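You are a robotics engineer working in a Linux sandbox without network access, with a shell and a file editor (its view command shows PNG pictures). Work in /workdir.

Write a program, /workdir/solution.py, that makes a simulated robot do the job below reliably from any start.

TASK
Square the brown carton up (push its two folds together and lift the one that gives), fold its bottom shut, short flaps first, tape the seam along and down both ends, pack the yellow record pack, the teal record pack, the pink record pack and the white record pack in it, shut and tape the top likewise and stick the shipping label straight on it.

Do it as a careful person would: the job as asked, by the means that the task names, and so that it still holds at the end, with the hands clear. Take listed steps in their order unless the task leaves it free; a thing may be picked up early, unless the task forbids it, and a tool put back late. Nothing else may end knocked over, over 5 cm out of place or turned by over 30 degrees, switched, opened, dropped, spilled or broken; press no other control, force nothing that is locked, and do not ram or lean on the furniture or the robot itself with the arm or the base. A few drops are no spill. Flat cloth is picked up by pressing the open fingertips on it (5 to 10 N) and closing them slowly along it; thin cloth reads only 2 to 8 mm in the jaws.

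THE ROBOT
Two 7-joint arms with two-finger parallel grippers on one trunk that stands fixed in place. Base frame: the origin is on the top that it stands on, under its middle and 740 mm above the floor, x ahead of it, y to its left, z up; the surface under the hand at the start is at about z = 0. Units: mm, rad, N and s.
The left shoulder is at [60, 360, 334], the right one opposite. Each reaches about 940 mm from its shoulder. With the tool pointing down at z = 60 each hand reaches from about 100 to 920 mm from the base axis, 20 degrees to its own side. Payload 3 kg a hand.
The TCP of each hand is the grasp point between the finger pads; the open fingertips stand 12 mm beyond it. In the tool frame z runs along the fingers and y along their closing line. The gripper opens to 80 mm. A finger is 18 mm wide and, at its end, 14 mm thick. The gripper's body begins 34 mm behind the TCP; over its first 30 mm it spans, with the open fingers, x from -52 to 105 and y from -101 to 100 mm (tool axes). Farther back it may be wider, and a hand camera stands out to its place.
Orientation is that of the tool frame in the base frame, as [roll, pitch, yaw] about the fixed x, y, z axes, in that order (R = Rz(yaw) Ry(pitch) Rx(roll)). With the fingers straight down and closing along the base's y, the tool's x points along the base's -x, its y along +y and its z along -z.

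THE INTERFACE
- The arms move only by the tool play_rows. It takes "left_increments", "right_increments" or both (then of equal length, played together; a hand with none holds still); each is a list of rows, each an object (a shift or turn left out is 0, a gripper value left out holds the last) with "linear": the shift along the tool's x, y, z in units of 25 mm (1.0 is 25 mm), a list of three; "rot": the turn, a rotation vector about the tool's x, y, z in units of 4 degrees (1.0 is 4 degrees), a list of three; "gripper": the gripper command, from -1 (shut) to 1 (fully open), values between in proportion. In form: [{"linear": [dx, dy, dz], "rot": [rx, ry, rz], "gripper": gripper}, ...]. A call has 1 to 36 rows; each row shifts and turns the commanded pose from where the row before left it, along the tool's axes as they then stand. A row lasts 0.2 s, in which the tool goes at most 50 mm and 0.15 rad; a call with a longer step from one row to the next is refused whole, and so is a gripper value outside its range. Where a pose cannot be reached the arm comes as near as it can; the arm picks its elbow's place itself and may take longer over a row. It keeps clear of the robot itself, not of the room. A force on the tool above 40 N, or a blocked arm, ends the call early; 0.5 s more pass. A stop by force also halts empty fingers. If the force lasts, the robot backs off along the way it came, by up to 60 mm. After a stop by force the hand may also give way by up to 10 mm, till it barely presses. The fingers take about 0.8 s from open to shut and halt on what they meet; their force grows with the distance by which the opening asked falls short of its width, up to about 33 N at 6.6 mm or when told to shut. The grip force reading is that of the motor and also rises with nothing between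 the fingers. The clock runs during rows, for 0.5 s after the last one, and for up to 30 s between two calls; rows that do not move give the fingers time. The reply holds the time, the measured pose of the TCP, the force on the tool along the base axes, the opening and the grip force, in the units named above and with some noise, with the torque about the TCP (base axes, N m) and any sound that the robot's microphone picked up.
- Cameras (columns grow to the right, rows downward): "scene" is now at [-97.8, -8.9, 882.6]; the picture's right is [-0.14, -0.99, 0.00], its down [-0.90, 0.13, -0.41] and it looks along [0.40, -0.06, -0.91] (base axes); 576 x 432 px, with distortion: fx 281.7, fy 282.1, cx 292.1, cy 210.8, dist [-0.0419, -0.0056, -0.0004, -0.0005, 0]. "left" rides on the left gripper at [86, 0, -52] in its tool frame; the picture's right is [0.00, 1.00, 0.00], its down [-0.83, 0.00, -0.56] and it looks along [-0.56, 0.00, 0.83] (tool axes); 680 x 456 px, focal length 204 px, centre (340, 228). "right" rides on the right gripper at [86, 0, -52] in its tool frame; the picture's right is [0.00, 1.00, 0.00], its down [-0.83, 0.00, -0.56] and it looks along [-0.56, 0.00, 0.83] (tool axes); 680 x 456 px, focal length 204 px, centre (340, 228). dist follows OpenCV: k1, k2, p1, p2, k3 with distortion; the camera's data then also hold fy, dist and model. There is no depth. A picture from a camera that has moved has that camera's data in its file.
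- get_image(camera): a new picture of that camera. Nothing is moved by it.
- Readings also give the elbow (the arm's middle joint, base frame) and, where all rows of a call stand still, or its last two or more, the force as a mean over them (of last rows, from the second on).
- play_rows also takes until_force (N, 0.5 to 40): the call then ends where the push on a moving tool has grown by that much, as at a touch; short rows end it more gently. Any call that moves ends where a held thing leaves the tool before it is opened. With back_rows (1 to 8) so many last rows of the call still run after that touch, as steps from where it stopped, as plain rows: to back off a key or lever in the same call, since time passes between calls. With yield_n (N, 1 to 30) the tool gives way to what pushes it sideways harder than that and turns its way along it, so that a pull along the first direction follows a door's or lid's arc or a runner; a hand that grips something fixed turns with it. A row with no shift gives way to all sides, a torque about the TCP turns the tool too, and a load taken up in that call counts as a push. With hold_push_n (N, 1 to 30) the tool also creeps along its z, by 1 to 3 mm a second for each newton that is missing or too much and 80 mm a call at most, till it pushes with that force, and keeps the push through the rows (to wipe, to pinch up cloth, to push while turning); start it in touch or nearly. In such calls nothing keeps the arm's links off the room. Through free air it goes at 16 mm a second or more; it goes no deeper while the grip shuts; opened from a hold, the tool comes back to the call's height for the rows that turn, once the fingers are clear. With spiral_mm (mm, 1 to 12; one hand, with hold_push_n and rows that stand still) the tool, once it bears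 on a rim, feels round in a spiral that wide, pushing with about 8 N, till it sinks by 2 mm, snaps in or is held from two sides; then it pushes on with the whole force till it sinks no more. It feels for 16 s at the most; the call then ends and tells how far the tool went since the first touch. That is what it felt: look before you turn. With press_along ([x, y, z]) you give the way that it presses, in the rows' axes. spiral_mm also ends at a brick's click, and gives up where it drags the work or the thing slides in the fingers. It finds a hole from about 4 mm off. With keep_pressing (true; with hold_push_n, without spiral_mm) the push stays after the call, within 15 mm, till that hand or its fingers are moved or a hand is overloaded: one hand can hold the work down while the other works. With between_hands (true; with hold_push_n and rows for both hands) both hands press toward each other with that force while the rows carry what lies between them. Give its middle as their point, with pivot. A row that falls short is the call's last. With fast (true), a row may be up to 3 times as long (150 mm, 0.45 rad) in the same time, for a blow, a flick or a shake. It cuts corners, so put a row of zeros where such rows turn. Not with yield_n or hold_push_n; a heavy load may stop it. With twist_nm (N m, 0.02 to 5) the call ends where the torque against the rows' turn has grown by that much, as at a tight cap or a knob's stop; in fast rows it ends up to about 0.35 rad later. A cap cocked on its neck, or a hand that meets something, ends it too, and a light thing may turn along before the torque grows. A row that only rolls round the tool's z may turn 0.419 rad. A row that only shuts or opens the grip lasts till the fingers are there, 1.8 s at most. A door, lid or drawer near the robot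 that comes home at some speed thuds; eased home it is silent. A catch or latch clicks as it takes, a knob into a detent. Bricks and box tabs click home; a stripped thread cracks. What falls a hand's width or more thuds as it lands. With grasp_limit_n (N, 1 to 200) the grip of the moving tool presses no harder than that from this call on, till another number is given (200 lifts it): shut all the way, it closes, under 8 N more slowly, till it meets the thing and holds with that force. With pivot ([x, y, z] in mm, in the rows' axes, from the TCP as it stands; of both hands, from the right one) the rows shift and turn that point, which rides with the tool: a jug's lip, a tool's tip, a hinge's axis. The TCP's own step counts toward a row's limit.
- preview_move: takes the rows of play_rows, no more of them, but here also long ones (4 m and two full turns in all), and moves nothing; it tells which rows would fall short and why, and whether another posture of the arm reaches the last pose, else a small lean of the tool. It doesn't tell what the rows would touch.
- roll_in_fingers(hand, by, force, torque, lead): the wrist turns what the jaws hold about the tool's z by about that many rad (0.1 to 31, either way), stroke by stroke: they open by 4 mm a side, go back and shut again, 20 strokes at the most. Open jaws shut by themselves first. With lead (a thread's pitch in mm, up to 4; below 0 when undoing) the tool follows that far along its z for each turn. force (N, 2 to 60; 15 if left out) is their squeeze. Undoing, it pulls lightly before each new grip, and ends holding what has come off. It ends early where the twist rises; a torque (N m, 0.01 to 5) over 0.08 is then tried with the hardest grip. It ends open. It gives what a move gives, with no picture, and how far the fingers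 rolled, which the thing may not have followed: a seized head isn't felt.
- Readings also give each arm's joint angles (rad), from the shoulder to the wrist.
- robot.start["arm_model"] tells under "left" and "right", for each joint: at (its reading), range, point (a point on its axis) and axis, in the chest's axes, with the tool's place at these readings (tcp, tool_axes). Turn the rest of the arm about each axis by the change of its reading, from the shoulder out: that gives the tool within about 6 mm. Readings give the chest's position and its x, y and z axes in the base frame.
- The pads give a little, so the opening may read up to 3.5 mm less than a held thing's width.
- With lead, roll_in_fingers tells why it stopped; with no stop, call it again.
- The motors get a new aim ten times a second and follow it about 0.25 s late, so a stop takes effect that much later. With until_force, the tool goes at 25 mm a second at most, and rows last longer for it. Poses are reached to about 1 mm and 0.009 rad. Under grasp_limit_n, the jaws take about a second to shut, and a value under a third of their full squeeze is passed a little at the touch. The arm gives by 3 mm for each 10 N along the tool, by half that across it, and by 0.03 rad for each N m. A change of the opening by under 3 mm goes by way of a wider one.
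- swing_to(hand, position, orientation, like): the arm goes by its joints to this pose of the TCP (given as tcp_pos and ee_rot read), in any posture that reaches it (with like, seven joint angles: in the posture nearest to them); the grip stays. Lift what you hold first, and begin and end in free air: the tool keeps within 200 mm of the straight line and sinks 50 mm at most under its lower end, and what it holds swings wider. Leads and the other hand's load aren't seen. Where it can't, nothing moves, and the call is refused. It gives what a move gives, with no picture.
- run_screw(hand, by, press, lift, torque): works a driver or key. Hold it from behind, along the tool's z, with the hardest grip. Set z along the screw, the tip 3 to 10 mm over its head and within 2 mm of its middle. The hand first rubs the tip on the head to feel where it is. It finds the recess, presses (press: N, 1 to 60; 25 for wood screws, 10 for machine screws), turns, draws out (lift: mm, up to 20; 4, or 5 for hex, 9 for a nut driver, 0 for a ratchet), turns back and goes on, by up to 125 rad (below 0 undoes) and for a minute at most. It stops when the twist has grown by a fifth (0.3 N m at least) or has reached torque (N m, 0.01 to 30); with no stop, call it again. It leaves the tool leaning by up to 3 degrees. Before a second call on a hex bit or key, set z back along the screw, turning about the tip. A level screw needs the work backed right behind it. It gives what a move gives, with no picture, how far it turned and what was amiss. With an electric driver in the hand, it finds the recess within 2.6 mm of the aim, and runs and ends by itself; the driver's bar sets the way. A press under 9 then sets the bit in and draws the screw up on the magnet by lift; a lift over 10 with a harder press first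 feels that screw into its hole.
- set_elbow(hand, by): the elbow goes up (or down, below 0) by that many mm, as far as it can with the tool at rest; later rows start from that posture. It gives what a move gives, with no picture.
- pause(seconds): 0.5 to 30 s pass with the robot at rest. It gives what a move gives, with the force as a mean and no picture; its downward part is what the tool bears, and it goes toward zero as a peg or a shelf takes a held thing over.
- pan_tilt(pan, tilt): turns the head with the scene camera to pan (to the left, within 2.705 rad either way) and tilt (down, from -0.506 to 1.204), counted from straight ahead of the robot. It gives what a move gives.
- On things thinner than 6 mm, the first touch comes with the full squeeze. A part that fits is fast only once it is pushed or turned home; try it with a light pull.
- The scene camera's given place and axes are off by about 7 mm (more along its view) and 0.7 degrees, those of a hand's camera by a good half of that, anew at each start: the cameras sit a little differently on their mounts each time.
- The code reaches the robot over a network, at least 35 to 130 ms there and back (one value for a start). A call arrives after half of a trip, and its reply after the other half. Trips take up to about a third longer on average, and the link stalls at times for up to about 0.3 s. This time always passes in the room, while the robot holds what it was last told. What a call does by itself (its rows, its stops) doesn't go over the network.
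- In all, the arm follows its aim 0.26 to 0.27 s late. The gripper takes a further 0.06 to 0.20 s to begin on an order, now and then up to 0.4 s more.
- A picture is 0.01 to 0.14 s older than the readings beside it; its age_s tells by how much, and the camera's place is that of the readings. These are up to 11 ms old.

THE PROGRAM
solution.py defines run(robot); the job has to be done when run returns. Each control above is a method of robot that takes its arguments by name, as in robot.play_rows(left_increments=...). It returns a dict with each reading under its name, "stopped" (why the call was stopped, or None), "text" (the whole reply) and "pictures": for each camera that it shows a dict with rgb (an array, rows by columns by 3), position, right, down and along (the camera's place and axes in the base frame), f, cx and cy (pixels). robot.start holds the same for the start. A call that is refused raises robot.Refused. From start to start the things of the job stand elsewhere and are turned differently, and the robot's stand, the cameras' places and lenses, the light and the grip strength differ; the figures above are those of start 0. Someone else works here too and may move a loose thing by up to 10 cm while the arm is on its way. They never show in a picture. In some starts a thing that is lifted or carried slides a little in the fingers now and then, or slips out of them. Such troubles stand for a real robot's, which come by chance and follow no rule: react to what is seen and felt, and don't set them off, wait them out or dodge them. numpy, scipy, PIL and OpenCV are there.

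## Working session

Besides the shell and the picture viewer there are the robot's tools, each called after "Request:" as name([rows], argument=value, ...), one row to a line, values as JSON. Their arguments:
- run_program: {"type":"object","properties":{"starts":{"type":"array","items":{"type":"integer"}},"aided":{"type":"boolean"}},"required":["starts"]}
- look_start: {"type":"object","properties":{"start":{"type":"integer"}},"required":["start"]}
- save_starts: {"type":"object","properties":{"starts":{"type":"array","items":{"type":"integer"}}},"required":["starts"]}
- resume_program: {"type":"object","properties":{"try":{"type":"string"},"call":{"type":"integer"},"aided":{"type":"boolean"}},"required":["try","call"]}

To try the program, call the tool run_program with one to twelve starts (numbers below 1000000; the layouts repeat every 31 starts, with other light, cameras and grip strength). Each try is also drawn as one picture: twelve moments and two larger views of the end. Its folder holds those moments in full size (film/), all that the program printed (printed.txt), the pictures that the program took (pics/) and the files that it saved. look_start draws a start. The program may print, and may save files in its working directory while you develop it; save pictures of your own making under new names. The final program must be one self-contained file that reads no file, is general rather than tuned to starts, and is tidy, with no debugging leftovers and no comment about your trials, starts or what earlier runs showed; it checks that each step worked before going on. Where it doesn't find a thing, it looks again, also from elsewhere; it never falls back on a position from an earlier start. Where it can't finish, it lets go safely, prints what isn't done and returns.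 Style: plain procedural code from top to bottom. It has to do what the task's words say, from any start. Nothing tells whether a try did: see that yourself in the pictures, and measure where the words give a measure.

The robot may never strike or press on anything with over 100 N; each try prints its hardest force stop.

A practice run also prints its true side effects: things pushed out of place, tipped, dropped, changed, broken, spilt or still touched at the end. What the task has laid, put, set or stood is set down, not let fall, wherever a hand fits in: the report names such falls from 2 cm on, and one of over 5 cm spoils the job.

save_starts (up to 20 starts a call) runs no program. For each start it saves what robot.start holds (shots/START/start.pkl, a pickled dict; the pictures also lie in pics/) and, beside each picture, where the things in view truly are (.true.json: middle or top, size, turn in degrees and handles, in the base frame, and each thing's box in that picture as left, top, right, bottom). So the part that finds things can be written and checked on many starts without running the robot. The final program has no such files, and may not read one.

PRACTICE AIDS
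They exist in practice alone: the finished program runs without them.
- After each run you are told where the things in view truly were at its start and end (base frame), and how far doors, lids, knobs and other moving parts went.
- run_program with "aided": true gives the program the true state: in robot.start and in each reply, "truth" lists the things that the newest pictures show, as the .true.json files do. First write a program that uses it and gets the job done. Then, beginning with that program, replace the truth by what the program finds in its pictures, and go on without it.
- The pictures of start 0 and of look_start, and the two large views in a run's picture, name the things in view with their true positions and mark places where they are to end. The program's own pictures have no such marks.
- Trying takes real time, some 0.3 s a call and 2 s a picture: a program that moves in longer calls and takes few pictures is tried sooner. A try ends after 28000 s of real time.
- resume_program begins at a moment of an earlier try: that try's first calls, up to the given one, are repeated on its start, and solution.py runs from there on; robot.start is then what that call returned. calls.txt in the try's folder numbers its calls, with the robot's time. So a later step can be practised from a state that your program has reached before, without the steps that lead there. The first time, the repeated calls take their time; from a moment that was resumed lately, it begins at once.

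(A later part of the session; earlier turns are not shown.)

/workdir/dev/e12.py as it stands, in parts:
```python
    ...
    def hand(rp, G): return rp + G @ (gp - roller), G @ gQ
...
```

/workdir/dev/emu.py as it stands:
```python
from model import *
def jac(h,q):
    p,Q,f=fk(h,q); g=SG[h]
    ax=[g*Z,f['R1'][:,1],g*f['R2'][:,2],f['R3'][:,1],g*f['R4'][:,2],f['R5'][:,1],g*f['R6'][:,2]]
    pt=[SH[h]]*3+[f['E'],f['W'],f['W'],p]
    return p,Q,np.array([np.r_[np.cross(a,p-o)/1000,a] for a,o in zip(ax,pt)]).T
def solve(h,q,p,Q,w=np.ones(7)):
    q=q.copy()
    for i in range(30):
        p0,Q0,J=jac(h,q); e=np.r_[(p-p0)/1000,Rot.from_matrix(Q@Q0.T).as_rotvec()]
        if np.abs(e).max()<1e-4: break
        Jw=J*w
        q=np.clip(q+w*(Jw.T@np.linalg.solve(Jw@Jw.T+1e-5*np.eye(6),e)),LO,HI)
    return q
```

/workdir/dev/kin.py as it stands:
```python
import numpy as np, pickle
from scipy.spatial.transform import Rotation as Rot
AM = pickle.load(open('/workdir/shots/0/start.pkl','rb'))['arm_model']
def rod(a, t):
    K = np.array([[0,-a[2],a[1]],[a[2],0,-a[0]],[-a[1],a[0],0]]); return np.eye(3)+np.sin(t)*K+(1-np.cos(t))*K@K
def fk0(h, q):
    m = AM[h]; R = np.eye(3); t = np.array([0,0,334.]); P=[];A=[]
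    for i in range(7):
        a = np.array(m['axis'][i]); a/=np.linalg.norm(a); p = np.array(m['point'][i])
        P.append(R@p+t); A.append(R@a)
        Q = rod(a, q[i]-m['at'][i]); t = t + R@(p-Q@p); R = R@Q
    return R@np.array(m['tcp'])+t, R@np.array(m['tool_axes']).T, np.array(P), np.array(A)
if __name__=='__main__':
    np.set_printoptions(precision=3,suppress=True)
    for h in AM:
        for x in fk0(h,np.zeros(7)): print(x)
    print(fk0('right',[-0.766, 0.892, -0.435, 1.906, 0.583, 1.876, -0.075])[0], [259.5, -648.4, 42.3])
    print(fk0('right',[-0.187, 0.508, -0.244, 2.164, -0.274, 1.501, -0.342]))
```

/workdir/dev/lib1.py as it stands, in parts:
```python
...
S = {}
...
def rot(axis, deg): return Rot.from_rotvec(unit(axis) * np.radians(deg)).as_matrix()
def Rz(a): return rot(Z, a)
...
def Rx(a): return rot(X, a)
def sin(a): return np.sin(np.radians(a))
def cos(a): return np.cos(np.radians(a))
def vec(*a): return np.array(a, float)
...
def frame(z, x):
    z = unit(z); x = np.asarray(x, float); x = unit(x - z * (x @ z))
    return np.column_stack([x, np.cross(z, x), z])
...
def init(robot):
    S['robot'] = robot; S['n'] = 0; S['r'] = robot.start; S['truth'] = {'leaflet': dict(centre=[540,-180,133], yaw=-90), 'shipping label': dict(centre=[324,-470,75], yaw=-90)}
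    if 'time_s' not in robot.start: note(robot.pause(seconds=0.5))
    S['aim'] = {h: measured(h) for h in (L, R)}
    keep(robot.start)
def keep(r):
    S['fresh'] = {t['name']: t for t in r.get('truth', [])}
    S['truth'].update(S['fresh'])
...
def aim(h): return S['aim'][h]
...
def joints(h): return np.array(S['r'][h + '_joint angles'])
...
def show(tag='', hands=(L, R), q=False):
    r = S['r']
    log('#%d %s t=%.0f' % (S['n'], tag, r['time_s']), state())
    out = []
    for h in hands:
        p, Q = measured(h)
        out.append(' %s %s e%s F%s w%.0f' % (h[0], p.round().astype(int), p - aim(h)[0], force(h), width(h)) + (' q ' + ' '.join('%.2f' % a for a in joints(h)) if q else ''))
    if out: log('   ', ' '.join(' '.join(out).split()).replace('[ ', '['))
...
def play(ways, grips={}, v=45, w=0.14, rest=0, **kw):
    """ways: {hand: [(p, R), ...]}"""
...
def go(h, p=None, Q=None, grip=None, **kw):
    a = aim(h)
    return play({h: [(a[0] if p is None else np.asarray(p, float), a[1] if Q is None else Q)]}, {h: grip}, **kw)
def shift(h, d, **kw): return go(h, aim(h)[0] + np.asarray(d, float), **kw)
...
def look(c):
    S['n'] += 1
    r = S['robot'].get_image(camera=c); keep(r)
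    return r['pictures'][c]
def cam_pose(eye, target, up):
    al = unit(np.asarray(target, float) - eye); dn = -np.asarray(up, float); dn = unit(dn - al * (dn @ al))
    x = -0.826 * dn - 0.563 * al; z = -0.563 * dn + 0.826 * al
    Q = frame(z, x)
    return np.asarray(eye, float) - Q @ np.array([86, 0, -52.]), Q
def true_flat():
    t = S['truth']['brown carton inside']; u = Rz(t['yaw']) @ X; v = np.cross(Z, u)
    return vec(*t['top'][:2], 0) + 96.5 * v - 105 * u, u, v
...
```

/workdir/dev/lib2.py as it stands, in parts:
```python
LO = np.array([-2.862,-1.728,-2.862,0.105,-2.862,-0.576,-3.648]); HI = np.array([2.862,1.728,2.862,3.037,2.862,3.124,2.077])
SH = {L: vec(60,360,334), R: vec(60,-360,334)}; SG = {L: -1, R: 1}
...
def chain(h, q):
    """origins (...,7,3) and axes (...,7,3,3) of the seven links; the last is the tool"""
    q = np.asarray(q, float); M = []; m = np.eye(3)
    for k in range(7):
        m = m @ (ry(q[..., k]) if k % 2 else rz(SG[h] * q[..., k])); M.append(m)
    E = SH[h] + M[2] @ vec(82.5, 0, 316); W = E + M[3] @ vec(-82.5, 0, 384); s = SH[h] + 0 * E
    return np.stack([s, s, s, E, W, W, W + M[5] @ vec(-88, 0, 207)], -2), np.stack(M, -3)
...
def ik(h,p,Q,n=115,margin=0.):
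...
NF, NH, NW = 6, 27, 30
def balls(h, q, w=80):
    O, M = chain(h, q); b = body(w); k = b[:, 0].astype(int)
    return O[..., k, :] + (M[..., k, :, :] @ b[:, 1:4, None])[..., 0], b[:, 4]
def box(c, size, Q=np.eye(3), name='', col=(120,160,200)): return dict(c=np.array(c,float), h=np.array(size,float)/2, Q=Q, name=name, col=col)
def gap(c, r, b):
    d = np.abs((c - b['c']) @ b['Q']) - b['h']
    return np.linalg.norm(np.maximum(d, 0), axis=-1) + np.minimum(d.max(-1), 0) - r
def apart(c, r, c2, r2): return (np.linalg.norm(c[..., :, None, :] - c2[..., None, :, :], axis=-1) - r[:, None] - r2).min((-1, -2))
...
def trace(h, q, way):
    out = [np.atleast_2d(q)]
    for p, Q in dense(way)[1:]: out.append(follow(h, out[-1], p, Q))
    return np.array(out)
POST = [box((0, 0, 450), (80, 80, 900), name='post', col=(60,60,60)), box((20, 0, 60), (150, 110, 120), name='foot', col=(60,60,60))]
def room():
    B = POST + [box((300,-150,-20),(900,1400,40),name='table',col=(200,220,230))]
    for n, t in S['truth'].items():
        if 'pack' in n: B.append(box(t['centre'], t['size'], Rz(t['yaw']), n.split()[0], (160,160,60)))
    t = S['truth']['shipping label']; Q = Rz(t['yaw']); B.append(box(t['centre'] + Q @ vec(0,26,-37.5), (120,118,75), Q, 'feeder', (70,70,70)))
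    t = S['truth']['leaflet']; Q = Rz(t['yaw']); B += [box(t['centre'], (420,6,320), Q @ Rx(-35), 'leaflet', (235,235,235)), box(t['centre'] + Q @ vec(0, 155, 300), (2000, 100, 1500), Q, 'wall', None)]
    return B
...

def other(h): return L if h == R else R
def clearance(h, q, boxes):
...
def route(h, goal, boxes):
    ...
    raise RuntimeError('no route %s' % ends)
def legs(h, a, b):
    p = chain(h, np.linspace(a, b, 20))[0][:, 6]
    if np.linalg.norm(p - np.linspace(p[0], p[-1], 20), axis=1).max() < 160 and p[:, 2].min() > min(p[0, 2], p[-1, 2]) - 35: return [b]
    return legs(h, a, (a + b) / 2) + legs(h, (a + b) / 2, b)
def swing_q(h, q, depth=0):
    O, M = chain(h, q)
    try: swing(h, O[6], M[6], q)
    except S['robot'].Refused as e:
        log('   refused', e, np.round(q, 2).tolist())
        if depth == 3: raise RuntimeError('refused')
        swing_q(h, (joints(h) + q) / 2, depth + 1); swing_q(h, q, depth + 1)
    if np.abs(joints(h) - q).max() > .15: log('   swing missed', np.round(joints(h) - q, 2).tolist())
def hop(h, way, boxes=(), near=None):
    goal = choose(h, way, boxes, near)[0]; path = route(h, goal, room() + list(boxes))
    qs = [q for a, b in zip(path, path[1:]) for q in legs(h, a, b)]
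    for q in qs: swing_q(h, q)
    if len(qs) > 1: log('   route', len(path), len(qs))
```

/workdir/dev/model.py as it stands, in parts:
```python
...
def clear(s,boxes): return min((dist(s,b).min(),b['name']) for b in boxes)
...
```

```bash
cd /workdir/dev; cat e8.py; echo; cat e9.py; cat ../runs/016_start25/log.txt | cut -c1-260; cat ../runs/024_start25/log.txt ../runs/025_start25/log.txt | cut -c1-200
```

```text
def main(robot):
    (a, Ql), (c, Qr) = aim(L), aim(R); u = unit((c - a) * [1, 1, 0])
    def to(s, d, **kw):
        play({L: [(a + s * u + d, Ql)], R: [(c - s * u + d, Qr)]}, rest=10, v=6, w=.04); show(s, **kw)
    for s in (-3, -10, -20, -30, -40, -50, -60, -70, -80, -95):
        to(s, 0)
        if abs(force(L)[1] - force(R)[1]) < .2: break
    pause(20); show()
    snap()

def main(robot):
    look('scene')
    t = S['truth']['brown carton']; u = Rz(t['yaw']) @ X; v = np.cross(Z, u); A = vec(*t['centre'][:2], 0) - 105 * u
    def QL(lean, fw): return rot(u, -fw) @ frame(-Z * cos(lean) + u * sin(lean), -u)
    def QR(lean, fw): return rot(u, -fw) @ frame(-Z * cos(lean) - u * sin(lean), u)
    off = 70 * v; tip = vec(-9, 0, 11.5)
    def pose(a, c, la, lc, fw=0): return {L: [(a - QL(la, fw) @ tip, QL(la, fw))], R: [(c - QR(lc, fw) @ tip, QR(lc, fw))]}
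    def at(tau, s, lean, fw):
        near = np.interp(tau, [0, 5, 25, 45, 90], [0, 0, 45, 100, 235])
        d = (near + 265 * (cos(tau) - 1)) * v + 265 * sin(tau) * Z + np.interp(tau, [0, 5, 50, 90], [0, 60, 60, 0]) * u
        return pose(a0 + d + s * u, c0 + d - s * u, lean, lean, fw)
    K = ((0, 0, 4, 6), (5, 0, 4, 15), (25, 0, 15, 25), (45, 0, 30, 35), (65, 0, 40, 45), (90, 0, 45, 55), (90, 3, 45, 55), (90, 5, 45, 55), (90, 6.5, 45, 55), (90, 7.5, 45, 55), (90, 20, 45, 55), (90, 57, 58, 55), (90, 90, 68, 55), (90, 125, 75, 55),
              (90, 115, 75, 55), (90, 100, 70, 55), (90, 85, 65, 55), (90, 70, 60, 55), (90, 55, 55, 55), (90, 40, 50, 55), (90, 25, 50, 55), (90, 10, 45, 55), (90, -10, 45, 55))
    a0, c0 = A + off + 5 * Z, A + off + 390 * u + 6 * Z
    w = pose(A - 15 * u + off - 30 * v + 60 * Z, A + 405 * u + off - 30 * v + 60 * Z, 0, 0, 20)
    play({h: [(aim(h)[0] + 50 * Z, aim(h)[1])] for h in (L, R)}, {L: 0, R: 0})
    for h in (L, R): hop(h, w[h] + [at(*k)[h][0] for k in K])
    show(q=True)
    play(pose(A - 12 * u + off + 20 * Z, A + 402 * u + off + 20 * Z, 4, 4, 6), v=10, w=.05); show(q=True)
    settle(L, R)
    play(pose(A - 8 * u + off + 4.5 * Z, A + 398 * u + off + 6 * Z, 4, 4, 6), v=3, rest=3); show(q=True)
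    play({L: [(aim(L)[0] + 20 * u, aim(L)[1])], R: [(aim(R)[0] - 20 * u, aim(R)[1])]}, until_force=5, v=1.5); show()
    play({L: [(aim(L)[0] + 3.5 * u, aim(L)[1])], R: [(aim(R)[0] - 3.5 * u, aim(R)[1])]}, rest=3); show()
    a0 = aim(L)[0] + aim(L)[1] @ tip; c0 = aim(R)[0] + aim(R)[1] @ tip
    last = K[0]
    for k in K[1:]:
        w = [at(*x) for x in np.linspace(last, k, 8)[1:]]; last = k
        play({L: [a[L][0] for a in w], R: [a[R][0] for a in w]}, rest=5); show(k, q=k[1] in (0, 125))
        if k[:2] in ((90, 0), (90, 57), (90, 125)): look('scene')
        if k[0] > 40 and S['truth']['brown carton']['centre'][2] < 20: break
    pause(10); show()
    snap()
#1  t=117 carton [235  87   2] y-92 t0 bT=0 bw=178 fT=0 lT=0 lw=2 rB=0 rT=0 rw=2
    l [321 212 32] e[1.5 0.3 2. ] F[-3.6 -0.3 -0.1] w0 q 0.08 0.29 0.07 2.89 -1.10 -0.14 -0.37 r [304 -223 29] e[-0.7 0.5 -0.1] F[-0.4 0.2 -0.7] w0 q -0.31 0.41 0.38 2.70 -2.23 -0.07 0.72
#3  t=121 carton [235  87   2] y-92 t0 bT=0 bw=178 fT=0 lB=0 lT=0 lw=2 rB=0 rT=0 rw=2
    l [319 207 13] e[-0.1 -0.2 -1.5] F[-0.2 0.4 1. ] w0 q 0.36 0.38 -0.15 2.87 -1.00 -0.23 -0.40 r [304 -220 20] e[0.1 -0.5 0. ] F[-0.3 0.1 -0.2] w0 q -0.38 0.46 0.44 2.69 -2.25 -0.03 0.74
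#4  t=123 carton [235  87   2] y-92 t0 bT=0 bw=178 fT=0 lB=0 lT=0 lw=2 rB=0 rT=0 rw=2
    l [318 200 14] e[-0.8 0.1 -1.4] F[0.2 1.2 1.1] w0 r [305 -212 20] e[0.2 -0. -0.7] F[-0.1 -0.9 0.2] w0
#5  t=124 carton [235  87   2] y-92 t0 bT=0 bw=178 fT=0 lB=0 lT=0 lw=2 rB=0 rT=0 rw=2
    l [318 200 14] e[-1. 2.4 -1.4] F[0.6 7.4 0.9] w0 r [305 -211 20] e[0.5 -1.3 0.1] F[0.2 -8.2 -0.8] w0
#6  t=126 carton [235  88   2] y-92 t0 bT=0 bw=178 fT=0 lB=0 lT=0 lw=2 rB=0 rT=0 rw=2
    l [318 200 14] e[-0.9 4.5 -1.4] F[0.5 13.9 1.9] w0 r [306 -211 20] e[0.8 -3. -0.3] F[-0.4 -14.6 -0.3] w0
#7  t=127 carton [235  88   2] y-92 t0 bT=0 bw=178 fT=0 lB=0 lT=0 lw=2 rB=0 rT=0 rw=2
    l [318 200 14] e[-1. 6.6 -1.4] F[1.7 19.9 2.9] w0 r [306 -210 21] e[1.1 -4.4 0.5] F[-0.7 -21.1 -0.3] w0
#8  t=129 carton [235  87   2] y-92 t0 bT=0 bw=178 fT=0 lB=0 lT=0 lw=2 rB=0 rT=0 rw=2
    l [318 200 14] e[-0.9 8.2 -1.4] F[0.4 26.8 3.9] w0 r [306 -210 20] e[1. -6.6 0.1] F[-0.1 -26.3 0.7] w0
#9 4 t=131 carton [235  88   2] y-92 t0 bT=0 bw=176 fT=0 lB=0 lT=0 lw=4 rB=0 rT=0 rw=4
    l [318 200 14] e[-0.8 8.4 -1.4] F[0.8 27.6 3.9] w0 r [306 -210 26] e[0.9 -6.6 -0.3] F[-1.2 -26.1 0.3] w0
#10 7 t=134 carton [235  87   2] y-92 t0 bT=0 bw=173 fT=0 lB=0 lT=0 lw=7 rB=0 rT=0 rw=7
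    l [318 200 14] e[-0.8 8.3 -1.4] F[1. 27.3 4. ] w0 r [306 -209 36] e[1.3 -6.7 0.3] F[-0.7 -25.6 1.5] w0
#11 10 t=137 carton [235  88   5] y-92 t2 bT=0 bw=174 fT=0 lB=0 lT=0 lw=6 rB=-1 rT=0 rw=6
    l [318 200 14] e[-0.9 8.3 -1.4] F[0.6 26.9 3.7] w0 r [306 -209 45] e[0.5 -7.7 -0.7] F[-0.2 -29.7 0.5] w0
#12 16 t=139 carton [235  89  13] y-92 t6 bT=0 bw=177 fT=0 lB=0 lT=0 lw=3 rB=-5 rT=0 rw=3
    l [318 201 14] e[-0.3 9.9 -1.4] F[1.4 32.5 4.4] w0 r [306 -205 63] e[1.4 -8.7 -0.8] F[2.1 -35.1 1.2] w0
#1 5 t=155 carton [299  56 106] y-81 t39 bT=0 bw=96 fT=3 lB=-0 lT=0 lw=84 rB=0 rT=0 rw=84
    l [364 154 192] e[0.5 -0.8 0.4] F[0. 4.8 -0.1] w0 q -1.18 0.61 1.27 2.53 -2.56 -0.39 0.96 r [355 -168 200] e[0.6 1.7 -0.6] F[-0.8 -4.2 -0.1] w0 q -1.33 0.59 1.36 2.61 -2.52 -0.37 0.93
#2 10 t=159 carton [315  52 148] y-70 t46 bB=0 bT=0 bw=91 fT=1 lB=-0 lT=0 lw=89 rB=0 rT=0 rw=89
    l [355 149 252] e[1.5 -0.4 -0.3] F[-0.1 3. -0.8] w0 q -1.43 0.44 1.57 2.55 -2.45 -0.54 1.01 r [345 -163 259] e[1.1 1.9 -1.2] F[0.1 -3. -0.4] w0 q -1.64 0.45 1.72 2.62 -2.43 -0.53 1.01
#3 20 t=162 carton [299  46 166] y-64 t52 bT=0 bw=83 fT=1 lB=-0 lT=0 lw=97 rB=0 rT=0 rw=97
    l [325 140 277] e[1.6 -0.1 0.3] F[-0.1 3.1 -0.7] w0 q -1.70 0.44 1.90 2.62 -2.44 -0.56 1.10 r [315 -153 285] e[0.7 2. -0.4] F[0.3 -3. 0.2] w0 q -1.89 0.48 2.05 2.68 -2.46 -0.55 1.14
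#5 40 t=165 carton [284  32 162] y-62 t54 bB=0 bT=0 bw=67 fT=1 lB=-0 lT=0 lw=113 rB=0 rT=0 rw=113
    l [314 119 276] e[1.8 -0.9 -0.4] F[0.3 3. -0.6] w0 r [306 -133 285] e[0.3 1.7 -0.1] F[0.2 -3. 0.2] w0
#6 60 t=168 carton [279  18 159] y-60 t57 bB=0 bT=0 bw=53 fT=1 lB=-0 lT=0 lw=127 rB=0 rT=0 rw=127
    l [313 99 277] e[1.4 -1.1 0.3] F[0.1 2.6 -0.6] w0 r [307 -113 284] e[1.1 1.8 -0.7] F[0.2 -2.9 0.1] w0
#7 80 t=170 carton [278   7 158] y-59 t58 bB=0 bT=0 bw=45 fT=1 lB=-0 lT=0 lw=135 rB=0 rT=0 rw=135
    l [314 86 277] e[2.5 5.7 0.4] F[-0. 23.9 -1.8] w0 r [309 -100 285] e[2.2 -5.4 0.1] F[0.1 -24.2 1.3] w0
  #8 STOP stopped in row 3 (left hand): the force on the tool passed its limit at 49 N (the readings are from after the stop); the commanded pose is now the measured one
#8 stop t=172 carton [278   5 156] y-60 t57 bB=0 bT=0 bw=45 fT=1 lB=-0 lT=0 lw=135 rB=0 rT=0 rw=135
    l [314 86 276] e[0. 0. 0.] F[0.2 4.4 -1.6] w0 q -1.57 0.39 1.93 2.61 -2.32 -0.47 1.12 r [309 -100 284] e[0. 0. 0.] F[-0.2 -4.3 1.2] w0 q -1.76 0.43 2.09 2.67 -2.33 -0.46 1.16
ABORT stop
#1 -3 t=174 carton [278   6 156] y-60 t56 bT=0 bw=47 fT=1 lB=-0 lT=0 lw=133 rB=0 rT=0 rw=133
    l [314 89 276] e[-0.4 -0.5 -0.2] F[0.1 1.6 -0.8] w0 r [308 -103 286] e[-0.5 -0.3 1. ] F[-0.2 -1.5 -0.1] w0
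#2 -10 t=178 carton [279  13 157] y-61 t56 bT=0 bw=52 fT=1 lB=-0 lT=0 lw=128 rB=0 rT=0 rw=128
    l [314 96 276] e[-0.6 0.3 0.1] F[0.1 2.3 -0.7] w0 r [308 -110 285] e[-0.6 -0.1 0.2] F[0. -2.2 0.1] w0
#3 -20 t=180 carton [280  20 157] y-61 t55 bT=0 bw=58 fT=1 lB=-0 lT=0 lw=122 rB=0 rT=0 rw=122
    l [314 105 276] e[-0.2 -0.7 -0.1] F[0.1 1.6 -0.7] w0 r [309 -119 285] e[0. 1. 0.3] F[0.2 -1.5 0.3] w0
#4 -30 t=184 carton [282  28 158] y-63 t53 bT=0 bw=65 fT=1 lB=-0 lT=0 lw=115 rB=0 rT=0 rw=115
    l [315 116 276] e[0.4 0.2 -0.1] F[0.5 1.6 -0.4] w0 r [308 -129 285] e[-0.4 0.6 0.2] F[-0.2 -1.4 -0.3] w0
#5 -40 t=187 carton [286  34 156] y-65 t50 bT=0 bw=73 fT=1 lB=-0 lT=0 lw=107 rB=0 rT=0 rw=107
    l [316 126 276] e[1. 0.1 -0.1] F[0.4 1.4 -0.2] w0 r [308 -139 286] e[-0.2 1. 0.9] F[-0.2 -1.1 -0.5] w0
  #6 {'heard': 'thud'}
#6 -50 t=190 carton [263  62   2] y-103 t0 bB=0 bT=0 bw=96 fT=0 lB=0 lT=0 lw=84 rT=0 rw=84
    l [315 136 277] e[-0.2 0.2 0.5] F[-0.2 0.2 -0.2] w0 r [308 -149 286] e[0. 1.1 1. ] F[0. -0.1 -0.1] w0
#7 -60 t=193 carton [263  62   2] y-103 t0 bB=0 bT=0 bw=96 fT=0 lB=0 lT=0 lw=84 rT=0 rw=84
    l [316 146 277] e[0.2 0.1 0.6] F[0.1 -0. -0. ] w0 r [307 -157 284] e[-0.1 2.5 -0.1] F[0.1 -0.1 0. ] w0
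#8  t=213 carton [263  62   2] y-103 t0 bB=0 bT=0 bw=96 fT=0 lB=0 lT=0 lw=84 rT=0 rw=84
    l [316 146 277] e[0.2 0.1 0.6] F[-0. 0. -0.] w0 r [307 -157 284] e[-0.1 2.5 -0.1] F[0.1 -0. 0. ] w0
```

```bash
cd /workdir/dev; mkdir -p old; mv e[0-9]*.py lib0.py emu.py kin.py old/ 2>/dev/null; cp lib1.py lib2.py old/; grep -n "import" model.py; python3 - <<'E'
s=open('lib2.py').read()
a=s.index("def room():"); b=s.index("def other(h)")
s=s[:a]+'''W = {}
def room(skip=()):
    return POST + [box((300,-150,-20),(900,1600,40),name='table',col=(200,220,230))] + [dict(b, name=n) for n, b in W.items() if n not in skip]
def rate(h, T, boxes, mate=None):
    lim = np.minimum(T - LO, HI - T).min((0, 2)); c, r = balls(h, T)
    env = np.min([gap(c[..., NH:-4, :], r[NH:-4], b).min((0, 2)) for b in boxes], 0)
    own = apart(c[..., :NW, :], r[:NW], c[..., -10:, :], r[-10:]).min(0)
    c2, r2 = balls(other(h), np.zeros(7) if mate is None else mate); k = -4 if mate is None else NF
    env = np.minimum(env, apart(c[..., NH:-4, :], r[NH:-4], c2[k:], r2[k:]).min(0))
    inward = (SG[h] * (chain(h, T)[0][..., 3, 1] - SH[h][1])).max(0)
    return lim, env, own, inward
def choose(h, way, boxes=(), near=None, say=True, mate=None):
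    qs = ik(h, *way[0], n=230, margin=.02); keep = []
    for q in qs:
        if all(np.abs(q - k).max() > .12 for k in keep): keep.append(q)
    if not keep: return np.inf, None
    T = trace(h, np.array(keep), way); lim, env, own, inward = rate(h, T, room() + list(boxes), mate)
    lim = np.where(np.abs(np.diff(T, axis=0, prepend=T[:1])).max((0, 2)) < .5, lim, -1)
    near = vec(0, 0, 0, 2.3, 0, 1.2, -.8) if near is None else near
    cost = np.exp(-np.maximum(lim, -1) / .04) + np.exp(-env / 12) + np.exp(-own / 12) + np.exp((.55 - T[..., 3].min(0).clip(0)) / .08) + .02 * np.linalg.norm(T[0] - near, axis=1) + (np.maximum(inward - 60, 0) / 400) ** 2
    k = np.argmin(cost); c, r = balls(h, T[:, k]); hand = min((gap(c[:, NF:NH], r[NF:NH], b).min(), b['name']) for b in room() + list(boxes))
    if say: log('   choose', h, 'cost %.2f' % cost[k], 'hand %.0f %s' % hand, 'lim %.2f env %.0f own %.0f in %.0f' % (lim[k], env[k], own[k], inward[k]), ' '.join('%.1f' % a for a in T[0, k]), '->', ' '.join('%.1f' % a for a in T[-1, k]))
    return cost[k] + np.exp(-hand[0] / 3), T[:, k]
'''+s[b:]
a=s.index("def hop(")
s=s[:a]+'''def travel(h, goal, boxes=()):
    path = route(h, goal, room() + list(boxes))
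    qs = [q for a, b in zip(path, path[1:]) for q in legs(h, a, b)]
    for q in qs: swing_q(h, q)
    if len(qs) > 1: log('   route', len(path), len(qs))
def hop(h, *ways, boxes=(), near=None, mate=None):
    cost, T, way = min(((*choose(h, way, boxes, near, mate=mate), way) for way in ways), key=lambda o: o[0])
    if cost > 3: raise RuntimeError('no posture')
    travel(h, T[0], boxes)
    return way
'''
open('lib2.py','w').write(s)
E
cat > world.py <<'E'
PACKS = ('yellow', 'teal', 'pink', 'white')
def from_truth():
    for n, t in S['truth'].items():
        if 'centre' not in t or 'yaw' not in t: continue
        Q = Rz(t['yaw']); c = vec(*t['centre'])
        if 'record pack' in n: W[n.split()[0]] = box(c, (184, 32, 184), Q)
        if n == 'shipping label' and 'feeder' not in W: W['feeder'] = box(c + Q @ vec(0, 26, -37.5), (120, 118, 75), Q)
        if n == 'red tape gun' and t['tilt'] < 5: W['gun'] = box(c, (306, 126, 58), Q)
        if n == 'leaflet':
            W['leaflet'] = box(c, (420, 6, 320), Q @ Rx(-35)); W['wall'] = box(c + Q @ vec(0, 150, 300), (2000, 100, 1500), Q, col=None)
            S['corner'], S['room'] = c + Q @ vec(-210, -96.5, -c[2]), Rz(t['yaw'] + 90)
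def see_pack(h, name):
    look(h); from_truth(); return W[name]
def see_flat(c):
    look(c); return true_flat()
E
cat > s1.py <<'E'
def down(x): return frame(-Z, x)
def azimuth(d): return np.degrees(np.arctan2(d[1], d[0]))
def turn(a): return (a + 180) % 360 - 180
def pack_grip(b):
    x = b['Q'][:, 0]
    return vec(*b['c'][:2], 172), down(x * np.sign(x @ (SH[R] - b['c'])))
def sweep(a, b, z, spin):
    """Way of the right hand round its shoulder at height z."""
    (p, P), (q, Q) = a, b; d, e = (p - SH[R])[:2], (q - SH[R])[:2]; way = []
    for t in np.linspace(0, 1, 9):
        az = azimuth(d) + t * turn(azimuth(e) - azimuth(d)); r = np.linalg.norm(d) + t * (np.linalg.norm(e) - np.linalg.norm(d))
        r = min(r, (max(p[0], q[0], 420) - 60) / max(cos(az), .01))
        way.append((vec(60 + r * cos(az), -360 + r * sin(az), z), Rz(t * spin) @ P))
    return way
def free_spot(name):
    """A place on the right of the table where a pack can stand out of the way."""
    face = np.array([(u, 0, 40) for u in np.linspace(-80, 80, 9)]); best = None
    for yaw in (90, 60, 120, 0):
        Q = S['room'] @ Rz(yaw)
        c = S['corner'] + np.array([(x, y, 0) for x in range(-200, 100, 4) for y in range(-780, -500, 10)]) @ S['room'].T
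        pts = c[:, None] + face @ Q.T
        ok = np.all([gap(pts, 16, b).min(1) > (30 if b['name'] in PACKS else 35) for b in room((name,)) if b['name'] != 'table'], 0)
        ok &= (gap(c, 125, W['wall']) > 0) & (np.linalg.norm((c - SH[R])[:, :2], axis=1) > 360)
        if ok.any(): return box(c[ok][np.argmax(c[ok] @ vec(1, -1.5, 0))] + 92 * Z, (184, 32, 184), Q)
    raise RuntimeError('no free spot')
def carry_ways(grip, goal):
    p, P = grip; q, Q = pack_grip(goal); spin = turn(azimuth(Q[:, 0]) - azimuth(P[:, 0])) % 180
    return [[(p + 110 * Z, P), grip] + sweep(grip, (q, Q), 385, s) + [(q, Rz(s) @ P)] for s in (spin - 180, spin)]
def park(name):
    goal = free_spot(name)
    hop(R, *carry_ways(pack_grip(W[name]), goal), mate=joints(L))
    grip = pack_grip(see_pack(R, name))
    way = min(carry_ways(grip, goal), key=lambda w: -np.minimum(trace(R, joints(R), w) - LO, HI - trace(R, joints(R), w)).min())
    play({R: [(grip[0] + 45 * Z, grip[1])]}, {R: 48}, rest=1); go(R, *grip, v=20)
    go(R, grip=0); show('grip ' + name, (R,))
    play({R: way[2:-1] + [(way[-1][0] + 8 * Z, way[-1][1])]}); show('over', (R,), True)
    shift(R, -14 * Z, v=1.5, until_force=4); show('down', (R,))
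    go(R, grip=46); shift(R, 70 * Z); W[name] = goal; S['truth'].pop(name + ' record pack')
REST = {L: (vec(200, 720, 430), down(-Y)), R: (vec(330, -620, 430), down(Rz(135) @ X))}
def clear_table():
    from_truth()
    hop(L, [REST[L]])
    hop(R, [cam_pose(vec(330, -640, 400), vec(230, -620, 0), -X)]); look(R); from_truth()
    for name in sorted(PACKS, key=lambda n: -W[n]['c'][0]): park(name)
def drag_ways(A, u, goal, u2):
    spin = turn(azimuth(u2) - azimuth(u)); v2 = np.cross(Z, u2); mid, end = A + 195 * u, goal + 195 * u2
    half = 197 * (cos(spin) + abs(sin(spin)))
    def before(p, half): return p + v2 * min(0, (S['corner'] - p) @ v2 - half - 5)
    first = before(mid - (half - 150) * u2, half); second = before(end, 197)
    steps = [(mid, 0), (first, 0), ((2 * first + second) / 3, spin / 2), ((first + 2 * second) / 3, spin), (second, spin), (end, spin)]
    ways = []
    for off in (-60 * u + 60 * np.cross(Z, u), 40 * u + 80 * np.cross(Z, u)):
        way = [(p + Rz(a) @ off + 24 * Z, Rz(a) @ down(u)) for p, a in steps]
        ways.append([(way[0][0] + 80 * Z, way[0][1])] + way)
    return ways
def flat_goal():
    u = -S['room'][:, 1]; v = S['room'][:, 0]; A = S['corner'] - 445 * u
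    return A + v * (355 - A[0]) / v[0], u
def drag():
    A, u, v = see_flat('scene')
    way = hop(R, *drag_ways(A, u, *flat_goal()), mate=joints(L))
    go(R, way[1][0] + 10 * Z, grip=80); shift(R, -20 * Z, v=1.5, until_force=3); show('touch', (R,))
    z = aim(R)[0][2] - 3.5
    go(R, vec(*way[1][0][:2], z), rest=2); show('press', (R,))
    for p, Q in way[2:]:
        go(R, vec(*p[:2], z), Q, v=25, w=.05); show('drag', (R,))
    shift(R, 100 * Z); log(see_flat(R), flat_goal())
E
cat > off.py <<'E'
import json, sys
sys.path.insert(0, "/workdir/dev")
for f in ['lib1', 'lib2', 'world', 'gun'] + ['s%d' % k for k in range(1, 9)]:
    try: exec(open('/workdir/dev/%s.py' % f).read())
    except FileNotFoundError: pass
log = print
from model import draw as _draw
def load(s):
    S['truth'] = {t['name']: t for c in ['scene','left','right'] for t in json.load(open(f'/workdir/shots/{s%31}/pics/000_{c}.true.json'))['things']}
    W.clear(); from_truth(); W['gun'] = box(S['corner'] + S['room'] @ vec(-293, -608, 29), (306, 126, 58), S['room'])
def nopacks():
    for n in PACKS: W.pop(n, None)
def views(items, out='/tmp/m.png', vs=((0, 90), (20, 25), (180, 15)), sc=.42):
    rows = []
    for qs, boxes in items:
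        sp = [np.column_stack(balls(h, q)) for h, q in qs.items()]
        rows.append(np.hstack([_draw(sp, [b for b in boxes if b['name'] != 'post'], az, el, c=(250, -50, 250), sc=sc, size=(500, 380)) for az, el in vs]))
    cv2.imwrite(out, np.vstack(rows))
E
cp old/kin.py . ; cat > /tmp/t.py <<'E'
exec(open('/workdir/dev/off.py').read())
import time
for s in (25,1,7,13,12,18):
    load(s); print('start',s); t=time.time()
    qL=choose(L,[REST[L]],say=s==25)[1][0]
    for name in sorted(PACKS, key=lambda n: -W[n]['c'][0]):
        goal=free_spot(name); print(name, goal['c'], azimuth(goal['Q'][:,0]).round(), [round(choose(R,w,mate=qL,say=name=='yellow')[0],2) for w in carry_ways(pack_grip(W[name]),goal)])
        W[name]=goal
    A,u,v=true_flat()
    for w in drag_ways(A,u,*flat_goal()): choose(R,w,mate=qL)
    print(time.time()-t)
E
python3 /tmp/t.py
```

```text
1:import numpy as np, cv2, json
2:from lib1 import *
start 25
   choose left cost 0.03 hand 337 wall lim 0.68 env 107 own 257 in 67 -0.9 -0.6 -0.3 2.4 -0.1 1.3 0.5 -> -0.9 -0.6 -0.3 2.4 -0.1 1.3 0.5
white [ 511.5 -750.    92. ] 90.0 [np.float64(0.04), np.float64(0.04)]
pink [ 447.5 -750.    92. ] 90.0 [np.float64(0.04), np.float64(0.04)]
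teal [ 383.5 -750.    92. ] 90.0 [np.float64(0.05), np.float64(0.26)]
   choose right cost 0.57 hand 21 yellow lim 0.08 env 12 own 198 in 98 -0.1 0.8 1.7 2.2 -0.8 1.2 0.4 -> -1.8 1.7 1.7 2.3 -1.5 1.7 -1.1
   choose right cost 1069095.49 hand 21 yellow lim -0.56 env -66 own 199 in 143 -0.6 0.0 2.0 2.2 -0.1 0.9 -0.1 -> -1.8 1.8 1.7 2.3 -1.6 1.8 -4.2
yellow [ 511.5 -530.    92. ] 90.0 [np.float64(0.58), np.float64(1069095.49)]
   choose right cost 0.39 hand 57 table lim 0.18 env 71 own 37 in 255 -1.0 0.8 1.6 2.9 -1.3 0.8 0.1 -> 0.7 1.5 1.1 0.8 -1.2 1.3 -0.2
   choose right cost 1.86 hand 57 table lim 0.02 env 134 own -2 in 164 -1.6 0.6 1.8 3.0 -1.2 0.6 -0.2 -> 0.3 1.3 1.0 1.4 -1.1 1.1 -0.0
2.4194416999816895
start 1
white [ 539.4 -809.7   92. ] 93.0 [np.float64(0.06), np.float64(31.46)]
pink [ 475.5 -813.1   92. ] 93.0 [np.float64(0.04), np.float64(72004899337.42)]
teal [ 411.5 -816.4   92. ] 93.0 [np.float64(0.06), np.float64(0.38)]
   choose right cost 1.08 hand 13 wall lim 0.06 env 3 own 181 in 60 -0.2 0.9 1.8 2.3 -0.9 1.3 0.6 -> -1.8 1.7 1.7 2.2 -1.6 1.7 -0.7
   choose right cost 463.04 hand -3 wall lim -0.24 env -34 own 193 in 81 -0.5 0.5 2.0 2.4 -0.5 1.0 0.4 -> -1.8 1.9 1.8 2.2 -1.7 1.9 -3.9
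yellow [ 528.4 -600.    92. ] 63.0 [np.float64(1.09), np.float64(465.93)]
   choose right cost 2.94 hand 55 foot lim 0.02 env 112 own -9 in 184 -1.3 0.8 1.7 3.0 -1.4 0.8 -0.2 -> 0.4 1.4 1.1 1.3 -1.3 1.2 -0.1
   choose right cost 6.08 hand 57 table lim 0.07 env -20 own 85 in 276 -0.8 0.4 1.4 2.8 2.2 -0.5 -3.5 -> 1.4 0.9 -0.4 1.7 0.5 0.7 -1.0
2.217541456222534
start 7
white [ 461.5 -750.    92. ] 90.0 [np.float64(0.04), np.float64(0.04)]
pink [ 397.5 -750.    92. ] 90.0 [np.float64(0.05), np.float64(0.09)]
teal [ 333.5 -750.    92. ] 90.0 [np.float64(0.09), np.float64(2.66)]
   choose right cost 19.30 hand 21 yellow lim -0.01 env -35 own 153 in 117 -0.0 0.7 1.7 2.2 -0.7 1.1 0.4 -> -2.0 1.7 1.7 2.5 -1.6 1.8 -1.1
   choose right cost 1383501.97 hand 16 wall lim -0.57 env -70 own 152 in 130 2.0 -0.0 -0.5 2.2 -0.0 0.9 -0.1 -> 1.2 -1.6 -1.4 2.5 -1.5 1.7 -4.2
yellow [ 461.5 -530.    92. ] 90.0 [np.float64(19.3), np.float64(1383501.97)]
   choose right cost 0.85 hand 27 foot lim 0.10 env 50 own 10 in 252 -1.0 1.1 1.6 2.9 -1.5 1.1 0.3 -> 0.6 1.6 1.3 0.8 -1.4 1.3 -0.1
   choose right cost 72004899337.66 hand 52 wall lim -1.00 env 92 own 55 in 228 -1.3 -0.3 1.7 2.8 -2.4 -0.4 1.4 -> -2.5 -1.0 3.5 1.5 -0.5 0.8 -0.3
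1.821061611175537
start 13
white [ 519.5 -677.    92. ] 90.0 [np.float64(0.08), np.float64(3107984946.22)]
pink [ 455.5 -677.    92. ] 90.0 [np.float64(0.06), np.float64(0.07)]
teal [ 391.5 -677.    92. ] 90.0 [np.float64(0.09), np.float64(0.1)]Traceback (most recent call last):
  File "/tmp/t.py", line 7, in <module>
    goal=free_spot(name); print(name, goal['c'], azimuth(goal['Q'][:,0]).round(), [round(choose(R,w,mate=qL,say=name=='yellow')[0],2) for w in carry_ways(pack_grip(W[name]),goal)])
  File "<string>", line 25, in free_spot
RuntimeError: no free spot
```

```bash
cd /workdir/dev; python3 - <<'E'
s=open('s1.py').read()
a=s.index("    ways = []\n    for off"); b=s.index("def flat_goal")
s=s[:a]+'''    way = []
    for p, a in steps:
        p = p + Rz(a) @ (-110 * u + 80 * np.cross(Z, u)); Q = rot(Rz(a) @ u, -np.clip((450 - p[0]) / 3.5, 0, 40)) @ down(Rz(a - 90) @ u)
        way.append((p + 12 * Z - Q @ vec(-9, 0, 12), Q))
    return [[(way[0][0] + 80 * Z, way[0][1])] + way]
'''+s[b:]
s=s.replace("(30 if b['name'] in PACKS else 35)","(27 if b['name'] in PACKS else 15)").replace("range(-200, 100, 4) for y in range(-780, -500, 10)","range(-200, 100, 4) for y in range(-780, -600, 10)")
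a=s.index("def drag():")
s=s[:a]+s[a:].replace("(R,","(L,").replace("joints(L)","joints(R)").replace("aim(R)","aim(L)").replace("(R)","(L)").replace("joints(L)","joints(R)")
open('s1.py','w').write(s)
E
cat > /tmp/t.py <<'E'
exec(open('/workdir/dev/off.py').read())
import time
for s in range(26):
    load(s); print('start',s,end=' '); t=time.time()
    qL=choose(L,[REST[L]],say=False)[1][0]
    for name in sorted(PACKS, key=lambda n: -W[n]['c'][0]):
        goal=free_spot(name); print('%d,%d,%d'%(*goal['c'][:2], azimuth(goal['Q'][:,0])), '%.2f'%min(choose(R,w,mate=qL,say=False)[0] for w in carry_ways(pack_grip(W[name]),goal)),end=' | ')
        W[name]=goal
    A,u,v=true_flat()
    for w in drag_ways(A,u,*flat_goal()): choose(L,w)
E
python3 /tmp/t.py | cut -c1-175
```

```text
start 0 507,-722,90 0.05 | 447,-723,90 0.04 | 387,-724,90 0.09 | 327,-725,90 26.69 |    choose left cost 0.08 hand 33 table lim 0.32 env 48 own 127 in 117 0.1 0.7 0.9 2.0 -0.0
start 1 539,-809,92 0.06 | 479,-812,92 0.04 | 419,-815,92 0.06 | 359,-819,92 0.55 |    choose left cost 0.05 hand 33 table lim 0.32 env 82 own 127 in 84 -0.1 0.8 1.1 2.2 -0.1 
start 2 453,-723,84 0.05 | 394,-718,84 0.05 | 334,-712,84 0.07 | 274,-707,84 37.15 |    choose left cost 0.05 hand 33 table lim 0.35 env 110 own 157 in 71 -0.1 0.7 1.0 2.3 0.0
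start 3 534,-779,91 0.04 | 474,-781,91 0.03 | 414,-783,91 0.05 | 354,-785,91 10.78 |    choose left cost 0.07 hand 33 table lim 0.32 env 58 own 137 in 113 0.1 0.7 0.9 2.0 0.1 
start 4 497,-802,88 0.04 | 437,-800,88 0.05 | 377,-798,88 0.05 | 317,-796,88 0.23 |    choose left cost 0.05 hand 33 table lim 0.33 env 120 own 157 in 74 -0.1 0.7 1.0 2.2 0.0 
start 5 494,-775,88 0.03 | 434,-773,88 0.05 | 374,-771,88 0.06 | 314,-769,88 50.07 |    choose left cost 0.05 hand 39 table lim 0.33 env 74 own 155 in 78 -0.0 0.7 0.9 2.1 -0.1
start 6 519,-692,90 0.05 | 459,-693,90 0.04 | 399,-694,90 0.05 | 339,-695,90 0.25 |    choose left cost 0.07 hand 33 table lim 0.35 env 56 own 141 in 110 0.1 0.7 0.8 2.0 0.1 1
start 7 461,-750,89 0.04 | 401,-750,89 0.05 | 341,-750,89 0.09 | 281,-750,89 65.73 |    choose left cost 0.06 hand 33 table lim 0.25 env 59 own 102 in 88 -0.0 0.7 1.0 2.2 0.0 
start 8 482,-739,88 0.04 | 422,-737,88 0.04 | 362,-735,88 0.05 | 302,-733,88 74.49 |    choose left cost 0.07 hand 33 table lim 0.36 env 54 own 148 in 105 0.1 0.9 1.0 2.0 -0.2
start 9 531,-745,91 0.15 | 471,-747,91 0.05 | 411,-749,91 0.07 | 351,-751,91 0.90 |    choose left cost 0.05 hand 33 table lim 0.32 env 56 own 134 in 87 0.0 0.6 0.9 2.1 0.0 1.
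start 10 500,-725,88 0.04 | 440,-724,88 0.04 | 380,-723,88 0.99 | 320,-722,88 1.30 |    choose left cost 0.08 hand 34 table lim 0.34 env 50 own 150 in 124 0.2 0.8 0.8 1.9 -0.0
start 11 522,-812,91 0.09 | 462,-814,91 0.03 | 402,-816,91 0.12 | 342,-818,91 0.16 |    choose left cost 0.06 hand 33 table lim 0.32 env 57 own 129 in 99 0.0 0.8 1.0 2.1 -0.1 
start 12 483,-831,88 0.04 | 423,-830,88 0.04 | 363,-829,88 0.52 | 303,-828,88 5.87 |    choose left cost 0.05 hand 33 table lim 0.34 env 81 own 148 in 79 -0.0 0.8 1.0 2.1 -0.1
start 13 519,-677,89 0.08 | 459,-677,89 0.06 | 399,-677,89 0.09 | 339,-677,89 7.07 |    choose left cost 0.05 hand 33 table lim 0.37 env 66 own 142 in 95 0.0 0.7 0.9 2.1 -0.1 
start 14 503,-751,88 0.04 | 443,-750,88 0.06 | 383,-749,88 0.06 | 323,-748,88 43.79 |    choose left cost 0.07 hand 33 table lim 0.35 env 54 own 149 in 100 0.0 0.9 1.0 2.0 -0.
start 15 504,-750,88 0.05 | 444,-749,88 0.05 | 384,-748,88 0.06 | 324,-747,88 14.90 |    choose left cost 0.05 hand 33 table lim 0.37 env 77 own 148 in 74 -0.1 0.9 1.1 2.1 -0.
start 16 529,-786,91 0.05 | 469,-788,91 0.05 | 409,-790,91 0.07 | 349,-792,91 10.89 |    choose left cost 0.05 hand 33 table lim 0.32 env 95 own 132 in 85 -0.0 0.6 1.0 2.2 0.0
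start 17 476,-773,87 0.04 | 416,-770,87 0.05 | 356,-767,87 0.07 | 296,-764,87 0.44 |    choose left cost 0.04 hand 33 table lim 0.33 env 131 own 155 in 77 -0.1 0.6 1.0 2.3 0.2
start 18 510,-732,89 0.04 | 450,-732,89 0.04 | 390,-732,89 0.05 | 330,-732,89 81.19 |    choose left cost 0.14 hand 33 table lim 0.33 env 45 own 141 in 169 0.4 0.9 0.8 1.7 -0.
start 19 467,-773,87 0.03 | 407,-770,87 0.05 | 347,-767,87 0.05 | 287,-764,87 0.27 |    choose left cost 0.05 hand 33 table lim 0.33 env 77 own 152 in 82 -0.0 0.7 1.0 2.2 -0.0
start 20 524,-738,91 0.05 | 464,-740,91 0.04 | 404,-742,91 0.21 | 344,-744,91 4.62 |    choose left cost 0.07 hand 33 table lim 0.32 env 50 own 126 in 102 0.1 0.7 0.9 2.1 -0.0
start 21 474,-803,88 0.03 | 414,-801,88 0.05 | 354,-799,88 0.28 | 294,-797,88 10.65 |    choose left cost 0.08 hand 33 table lim 0.34 env 56 own 148 in 125 0.1 0.9 1.0 1.9 -0.
start 22 498,-804,88 0.02 | 438,-803,88 0.04 | 378,-802,88 0.05 | 318,-801,88 81.50 |    choose left cost 0.07 hand 33 table lim 0.37 env 60 own 150 in 110 0.1 1.0 1.1 1.9 -0.
start 23 535,-784,91 0.64 | 475,-786,91 0.04 | 415,-788,91 0.05 | 355,-790,91 0.17 |    choose left cost 0.12 hand 33 table lim 0.32 env 45 own 138 in 149 0.3 0.8 0.8 1.8 0.0 
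start 24 511,-750,89 0.04 | 451,-750,89 0.04 | 391,-750,89 0.13 | 331,-750,89 34.91 |    choose left cost 0.05 hand 33 table lim 0.33 env 64 own 146 in 86 -0.0 0.7 0.9 2.1 -0.
start 25 511,-750,89 0.04 | 451,-750,89 0.04 | 391,-750,89 0.05 | 331,-750,89 9.49 |    choose left cost 0.05 hand 33 table lim 0.33 env 64 own 146 in 86 -0.0 0.7 0.9 2.1 -0.0
```

```bash
cd /workdir/dev; python3 - <<'E'
s=open('s1.py').read()
a=s.index("def sweep("); b=s.index("def free_spot")
s=s[:a]+s[b:]
a=s.index("def carry_ways("); b=s.index("REST =")
s=s[:a]+'''PACKLOAD = np.array([(x, 0, z, 24) for x in (-74, -25, 25, 74) for z in (10, 60, 110, 154)])
def take_pack(name):
    p, Q = pack_grip(W[name])
    hop(R, [(p + 110 * Z, Q), (p, Q), (p + 230 * Z, Q)], mate=joints(L))
    p, Q = pack_grip(see_pack(R, name))
    go(R, p + 45 * Z, Q, grip=46, rest=1); go(R, p, v=20)
    go(R, grip=0); show('grip ' + name, (R,))
    del W[name]; S['truth'].pop(name + ' record pack'); S['load'] = {R: PACKLOAD}; S['upright'] = True
    shift(R, 230 * Z); show('lift', (R,))
def park(name):
    goal = free_spot(name); take_pack(name); p, Q = pack_grip(goal)
    hop(R, *[[(p + 230 * Z, Rz(a) @ Q), (p, Rz(a) @ Q)] for a in (0, 180)], near=joints(R))
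    go(R, p + 6 * Z); show('over', (R,))
    shift(R, -12 * Z, v=1.5, until_force=4); show('down', (R,))
    go(R, grip=44); shift(R, 70 * Z); W[name] = goal; S['load'] = {}; S['upright'] = False
'''+s[b:]
open('s1.py','w').write(s)
s=open('lib2.py').read()
a=s.index("def legs("); b=s.index("def swing_q")
s=s[:a]+'''def legs(h, a, b):
    O, M = chain(h, np.linspace(a, b, 21)); p, Q = O[:, 6], M[:, 6]; mid = (a + b) / 2
    tilts = S.get('upright') and h == R and Q[:, 2, 2].max() > -cos(15)
    if not tilts and np.linalg.norm(p - np.linspace(p[0], p[-1], 21), axis=1).max() < 160 and p[:, 2].min() > min(p[0, 2], p[-1, 2]) - 35: return [b]
    if S.get('upright') and h == R: mid = trace(h, mid, [(p[10], Q[10]), (p[10], frame(-Z, Q[10, :, 0]))])[-1, 0]
    return legs(h, a, mid) + legs(h, mid, b)
'''+s[b:]
open('lib2.py','w').write(s)
E
cat > fake.py <<'E'
class Fake:
    """Kinematic stand-in for the robot, for offline checks."""
    class Refused(Exception): pass
    def __init__(s, n):
        r = pickle.load(open(f'/workdir/shots/{n%31}/start.pkl', 'rb')); s.q = {h: np.array(r[h + '_joint angles']) for h in (L, R)}; s.w = {L: 80., R: 80.}; s.t = 0; s.hist = []
        s.start = s.reply(); s.worst = {}
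    def reply(s):
        r = dict(time_s=s.t, stopped=None)
        for h in (L, R):
            O, M = chain(h, s.q[h]); r.update({h + '_tcp_pos': O[6], h + '_ee_rot': Rot.from_matrix(M[6]).as_euler('xyz'), h + '_ft_force': [0, 0, 0], h + '_wrist_torque': [0, 0, 0], h + '_width': s.w[h], h + '_joint angles': s.q[h]})
        return r
    def check(s):
        B = {h: balls(h, s.q[h], s.w[h]) for h in (L, R)}; v = {'arms': apart(*B[L], *B[R])}
        for h in (L, R):
            c, r = B[h]; v['lim' + h[0]] = np.minimum(s.q[h] - LO, HI - s.q[h]).min() * 100; v['own' + h[0]] = apart(c[:NW], r[:NW], c[-10:], r[-10:])
            for b in room(): v[h[0] + ':' + b['name']] = gap(c[NF:-4], r[NF:-4], b).min()
        for k in v: s.worst[k] = min(s.worst.get(k, 1e9), v[k])
    def report(s):
        out = ' '.join('%s=%.0f' % kv for kv in s.worst.items() if kv[1] < 15); s.worst = {}; return out
    def play_rows(s, **kw):
        hs = [h for h in (L, R) if h + '_increments' in kw]; P = {}
        for h in hs: O, M = chain(h, s.q[h]); P[h] = O[6], M[6]
        for k in range(len(kw[hs[0] + '_increments'])):
            for h in hs:
                row = kw[h + '_increments'][k]; p, Q = P[h]; g = .5 if 'until_force' in kw else 1
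                new = p + Q @ vec(*row['linear']) * 25, Q @ Rot.from_rotvec(np.radians(vec(*row['rot']) * 4)).as_matrix()
                s.q[h] = trace(h, s.q[h], [P[h], new])[-1, 0]; P[h] = new
                if 'gripper' in row: s.w[h] = 40 * row['gripper'] + 40
            s.t += .2
            if k % 2 == 0: s.check()
        s.t += .6; s.check(); s.hist.append((dict(s.q), room())); return s.reply()
    def swing_to(s, hand, position, orientation, like):
        s.t += 2.5; s.q[hand] = np.array(like); s.check(); s.hist.append((dict(s.q), room())); return s.reply()
    def pause(s, seconds): return s.reply()
    def get_image(s, camera): return {'pictures': {camera: None}}
def fake(n):
    f = Fake(n); init(f); load(n); S['load'] = {}; return f
def quiet():
    global log
    log = lambda *a: None
E
echo "exec(open('/workdir/dev/fake.py').read())" >> off.py
cat > /tmp/t.py <<'E'
exec(open('/workdir/dev/off.py').read())
import time; quiet()
for s in range(26):
    f=fake(s); t=time.time()
    try: clear_table(); drag(); print(s, f.report(), 't=%.0f n=%d cpu %.0f'%(f.t,S['n'],time.time()-t))
    except RuntimeError as e: print(s,'ERR',e)
E
python3 /tmp/t.py | cut -c1-175
```

```text
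0 ERR maximum recursion depth exceeded
1 ERR maximum recursion depth exceeded
2 ERR maximum recursion depth exceeded
3 ERR maximum recursion depth exceeded
4 ERR maximum recursion depth exceeded
5 ERR maximum recursion depth exceeded
6 ERR maximum recursion depth exceeded
7 ERR maximum recursion depth exceeded
8 ERR maximum recursion depth exceeded
9 ERR maximum recursion depth exceeded
10 ERR maximum recursion depth exceeded
11 ERR maximum recursion depth exceeded
12 ERR maximum recursion depth exceeded
13 ERR maximum recursion depth exceeded
14 ERR maximum recursion depth exceeded
15 ERR maximum recursion depth exceeded
16 ERR maximum recursion depth exceeded
17 ERR maximum recursion depth exceeded
18 ERR maximum recursion depth exceeded
19 ERR maximum recursion depth exceeded
20 ERR maximum recursion depth exceeded
21 ERR maximum recursion depth exceeded
22 ERR maximum recursion depth exceeded
23 ERR maximum recursion depth exceeded
24 ERR maximum recursion depth exceeded
25 ERR maximum recursion depth exceeded
```

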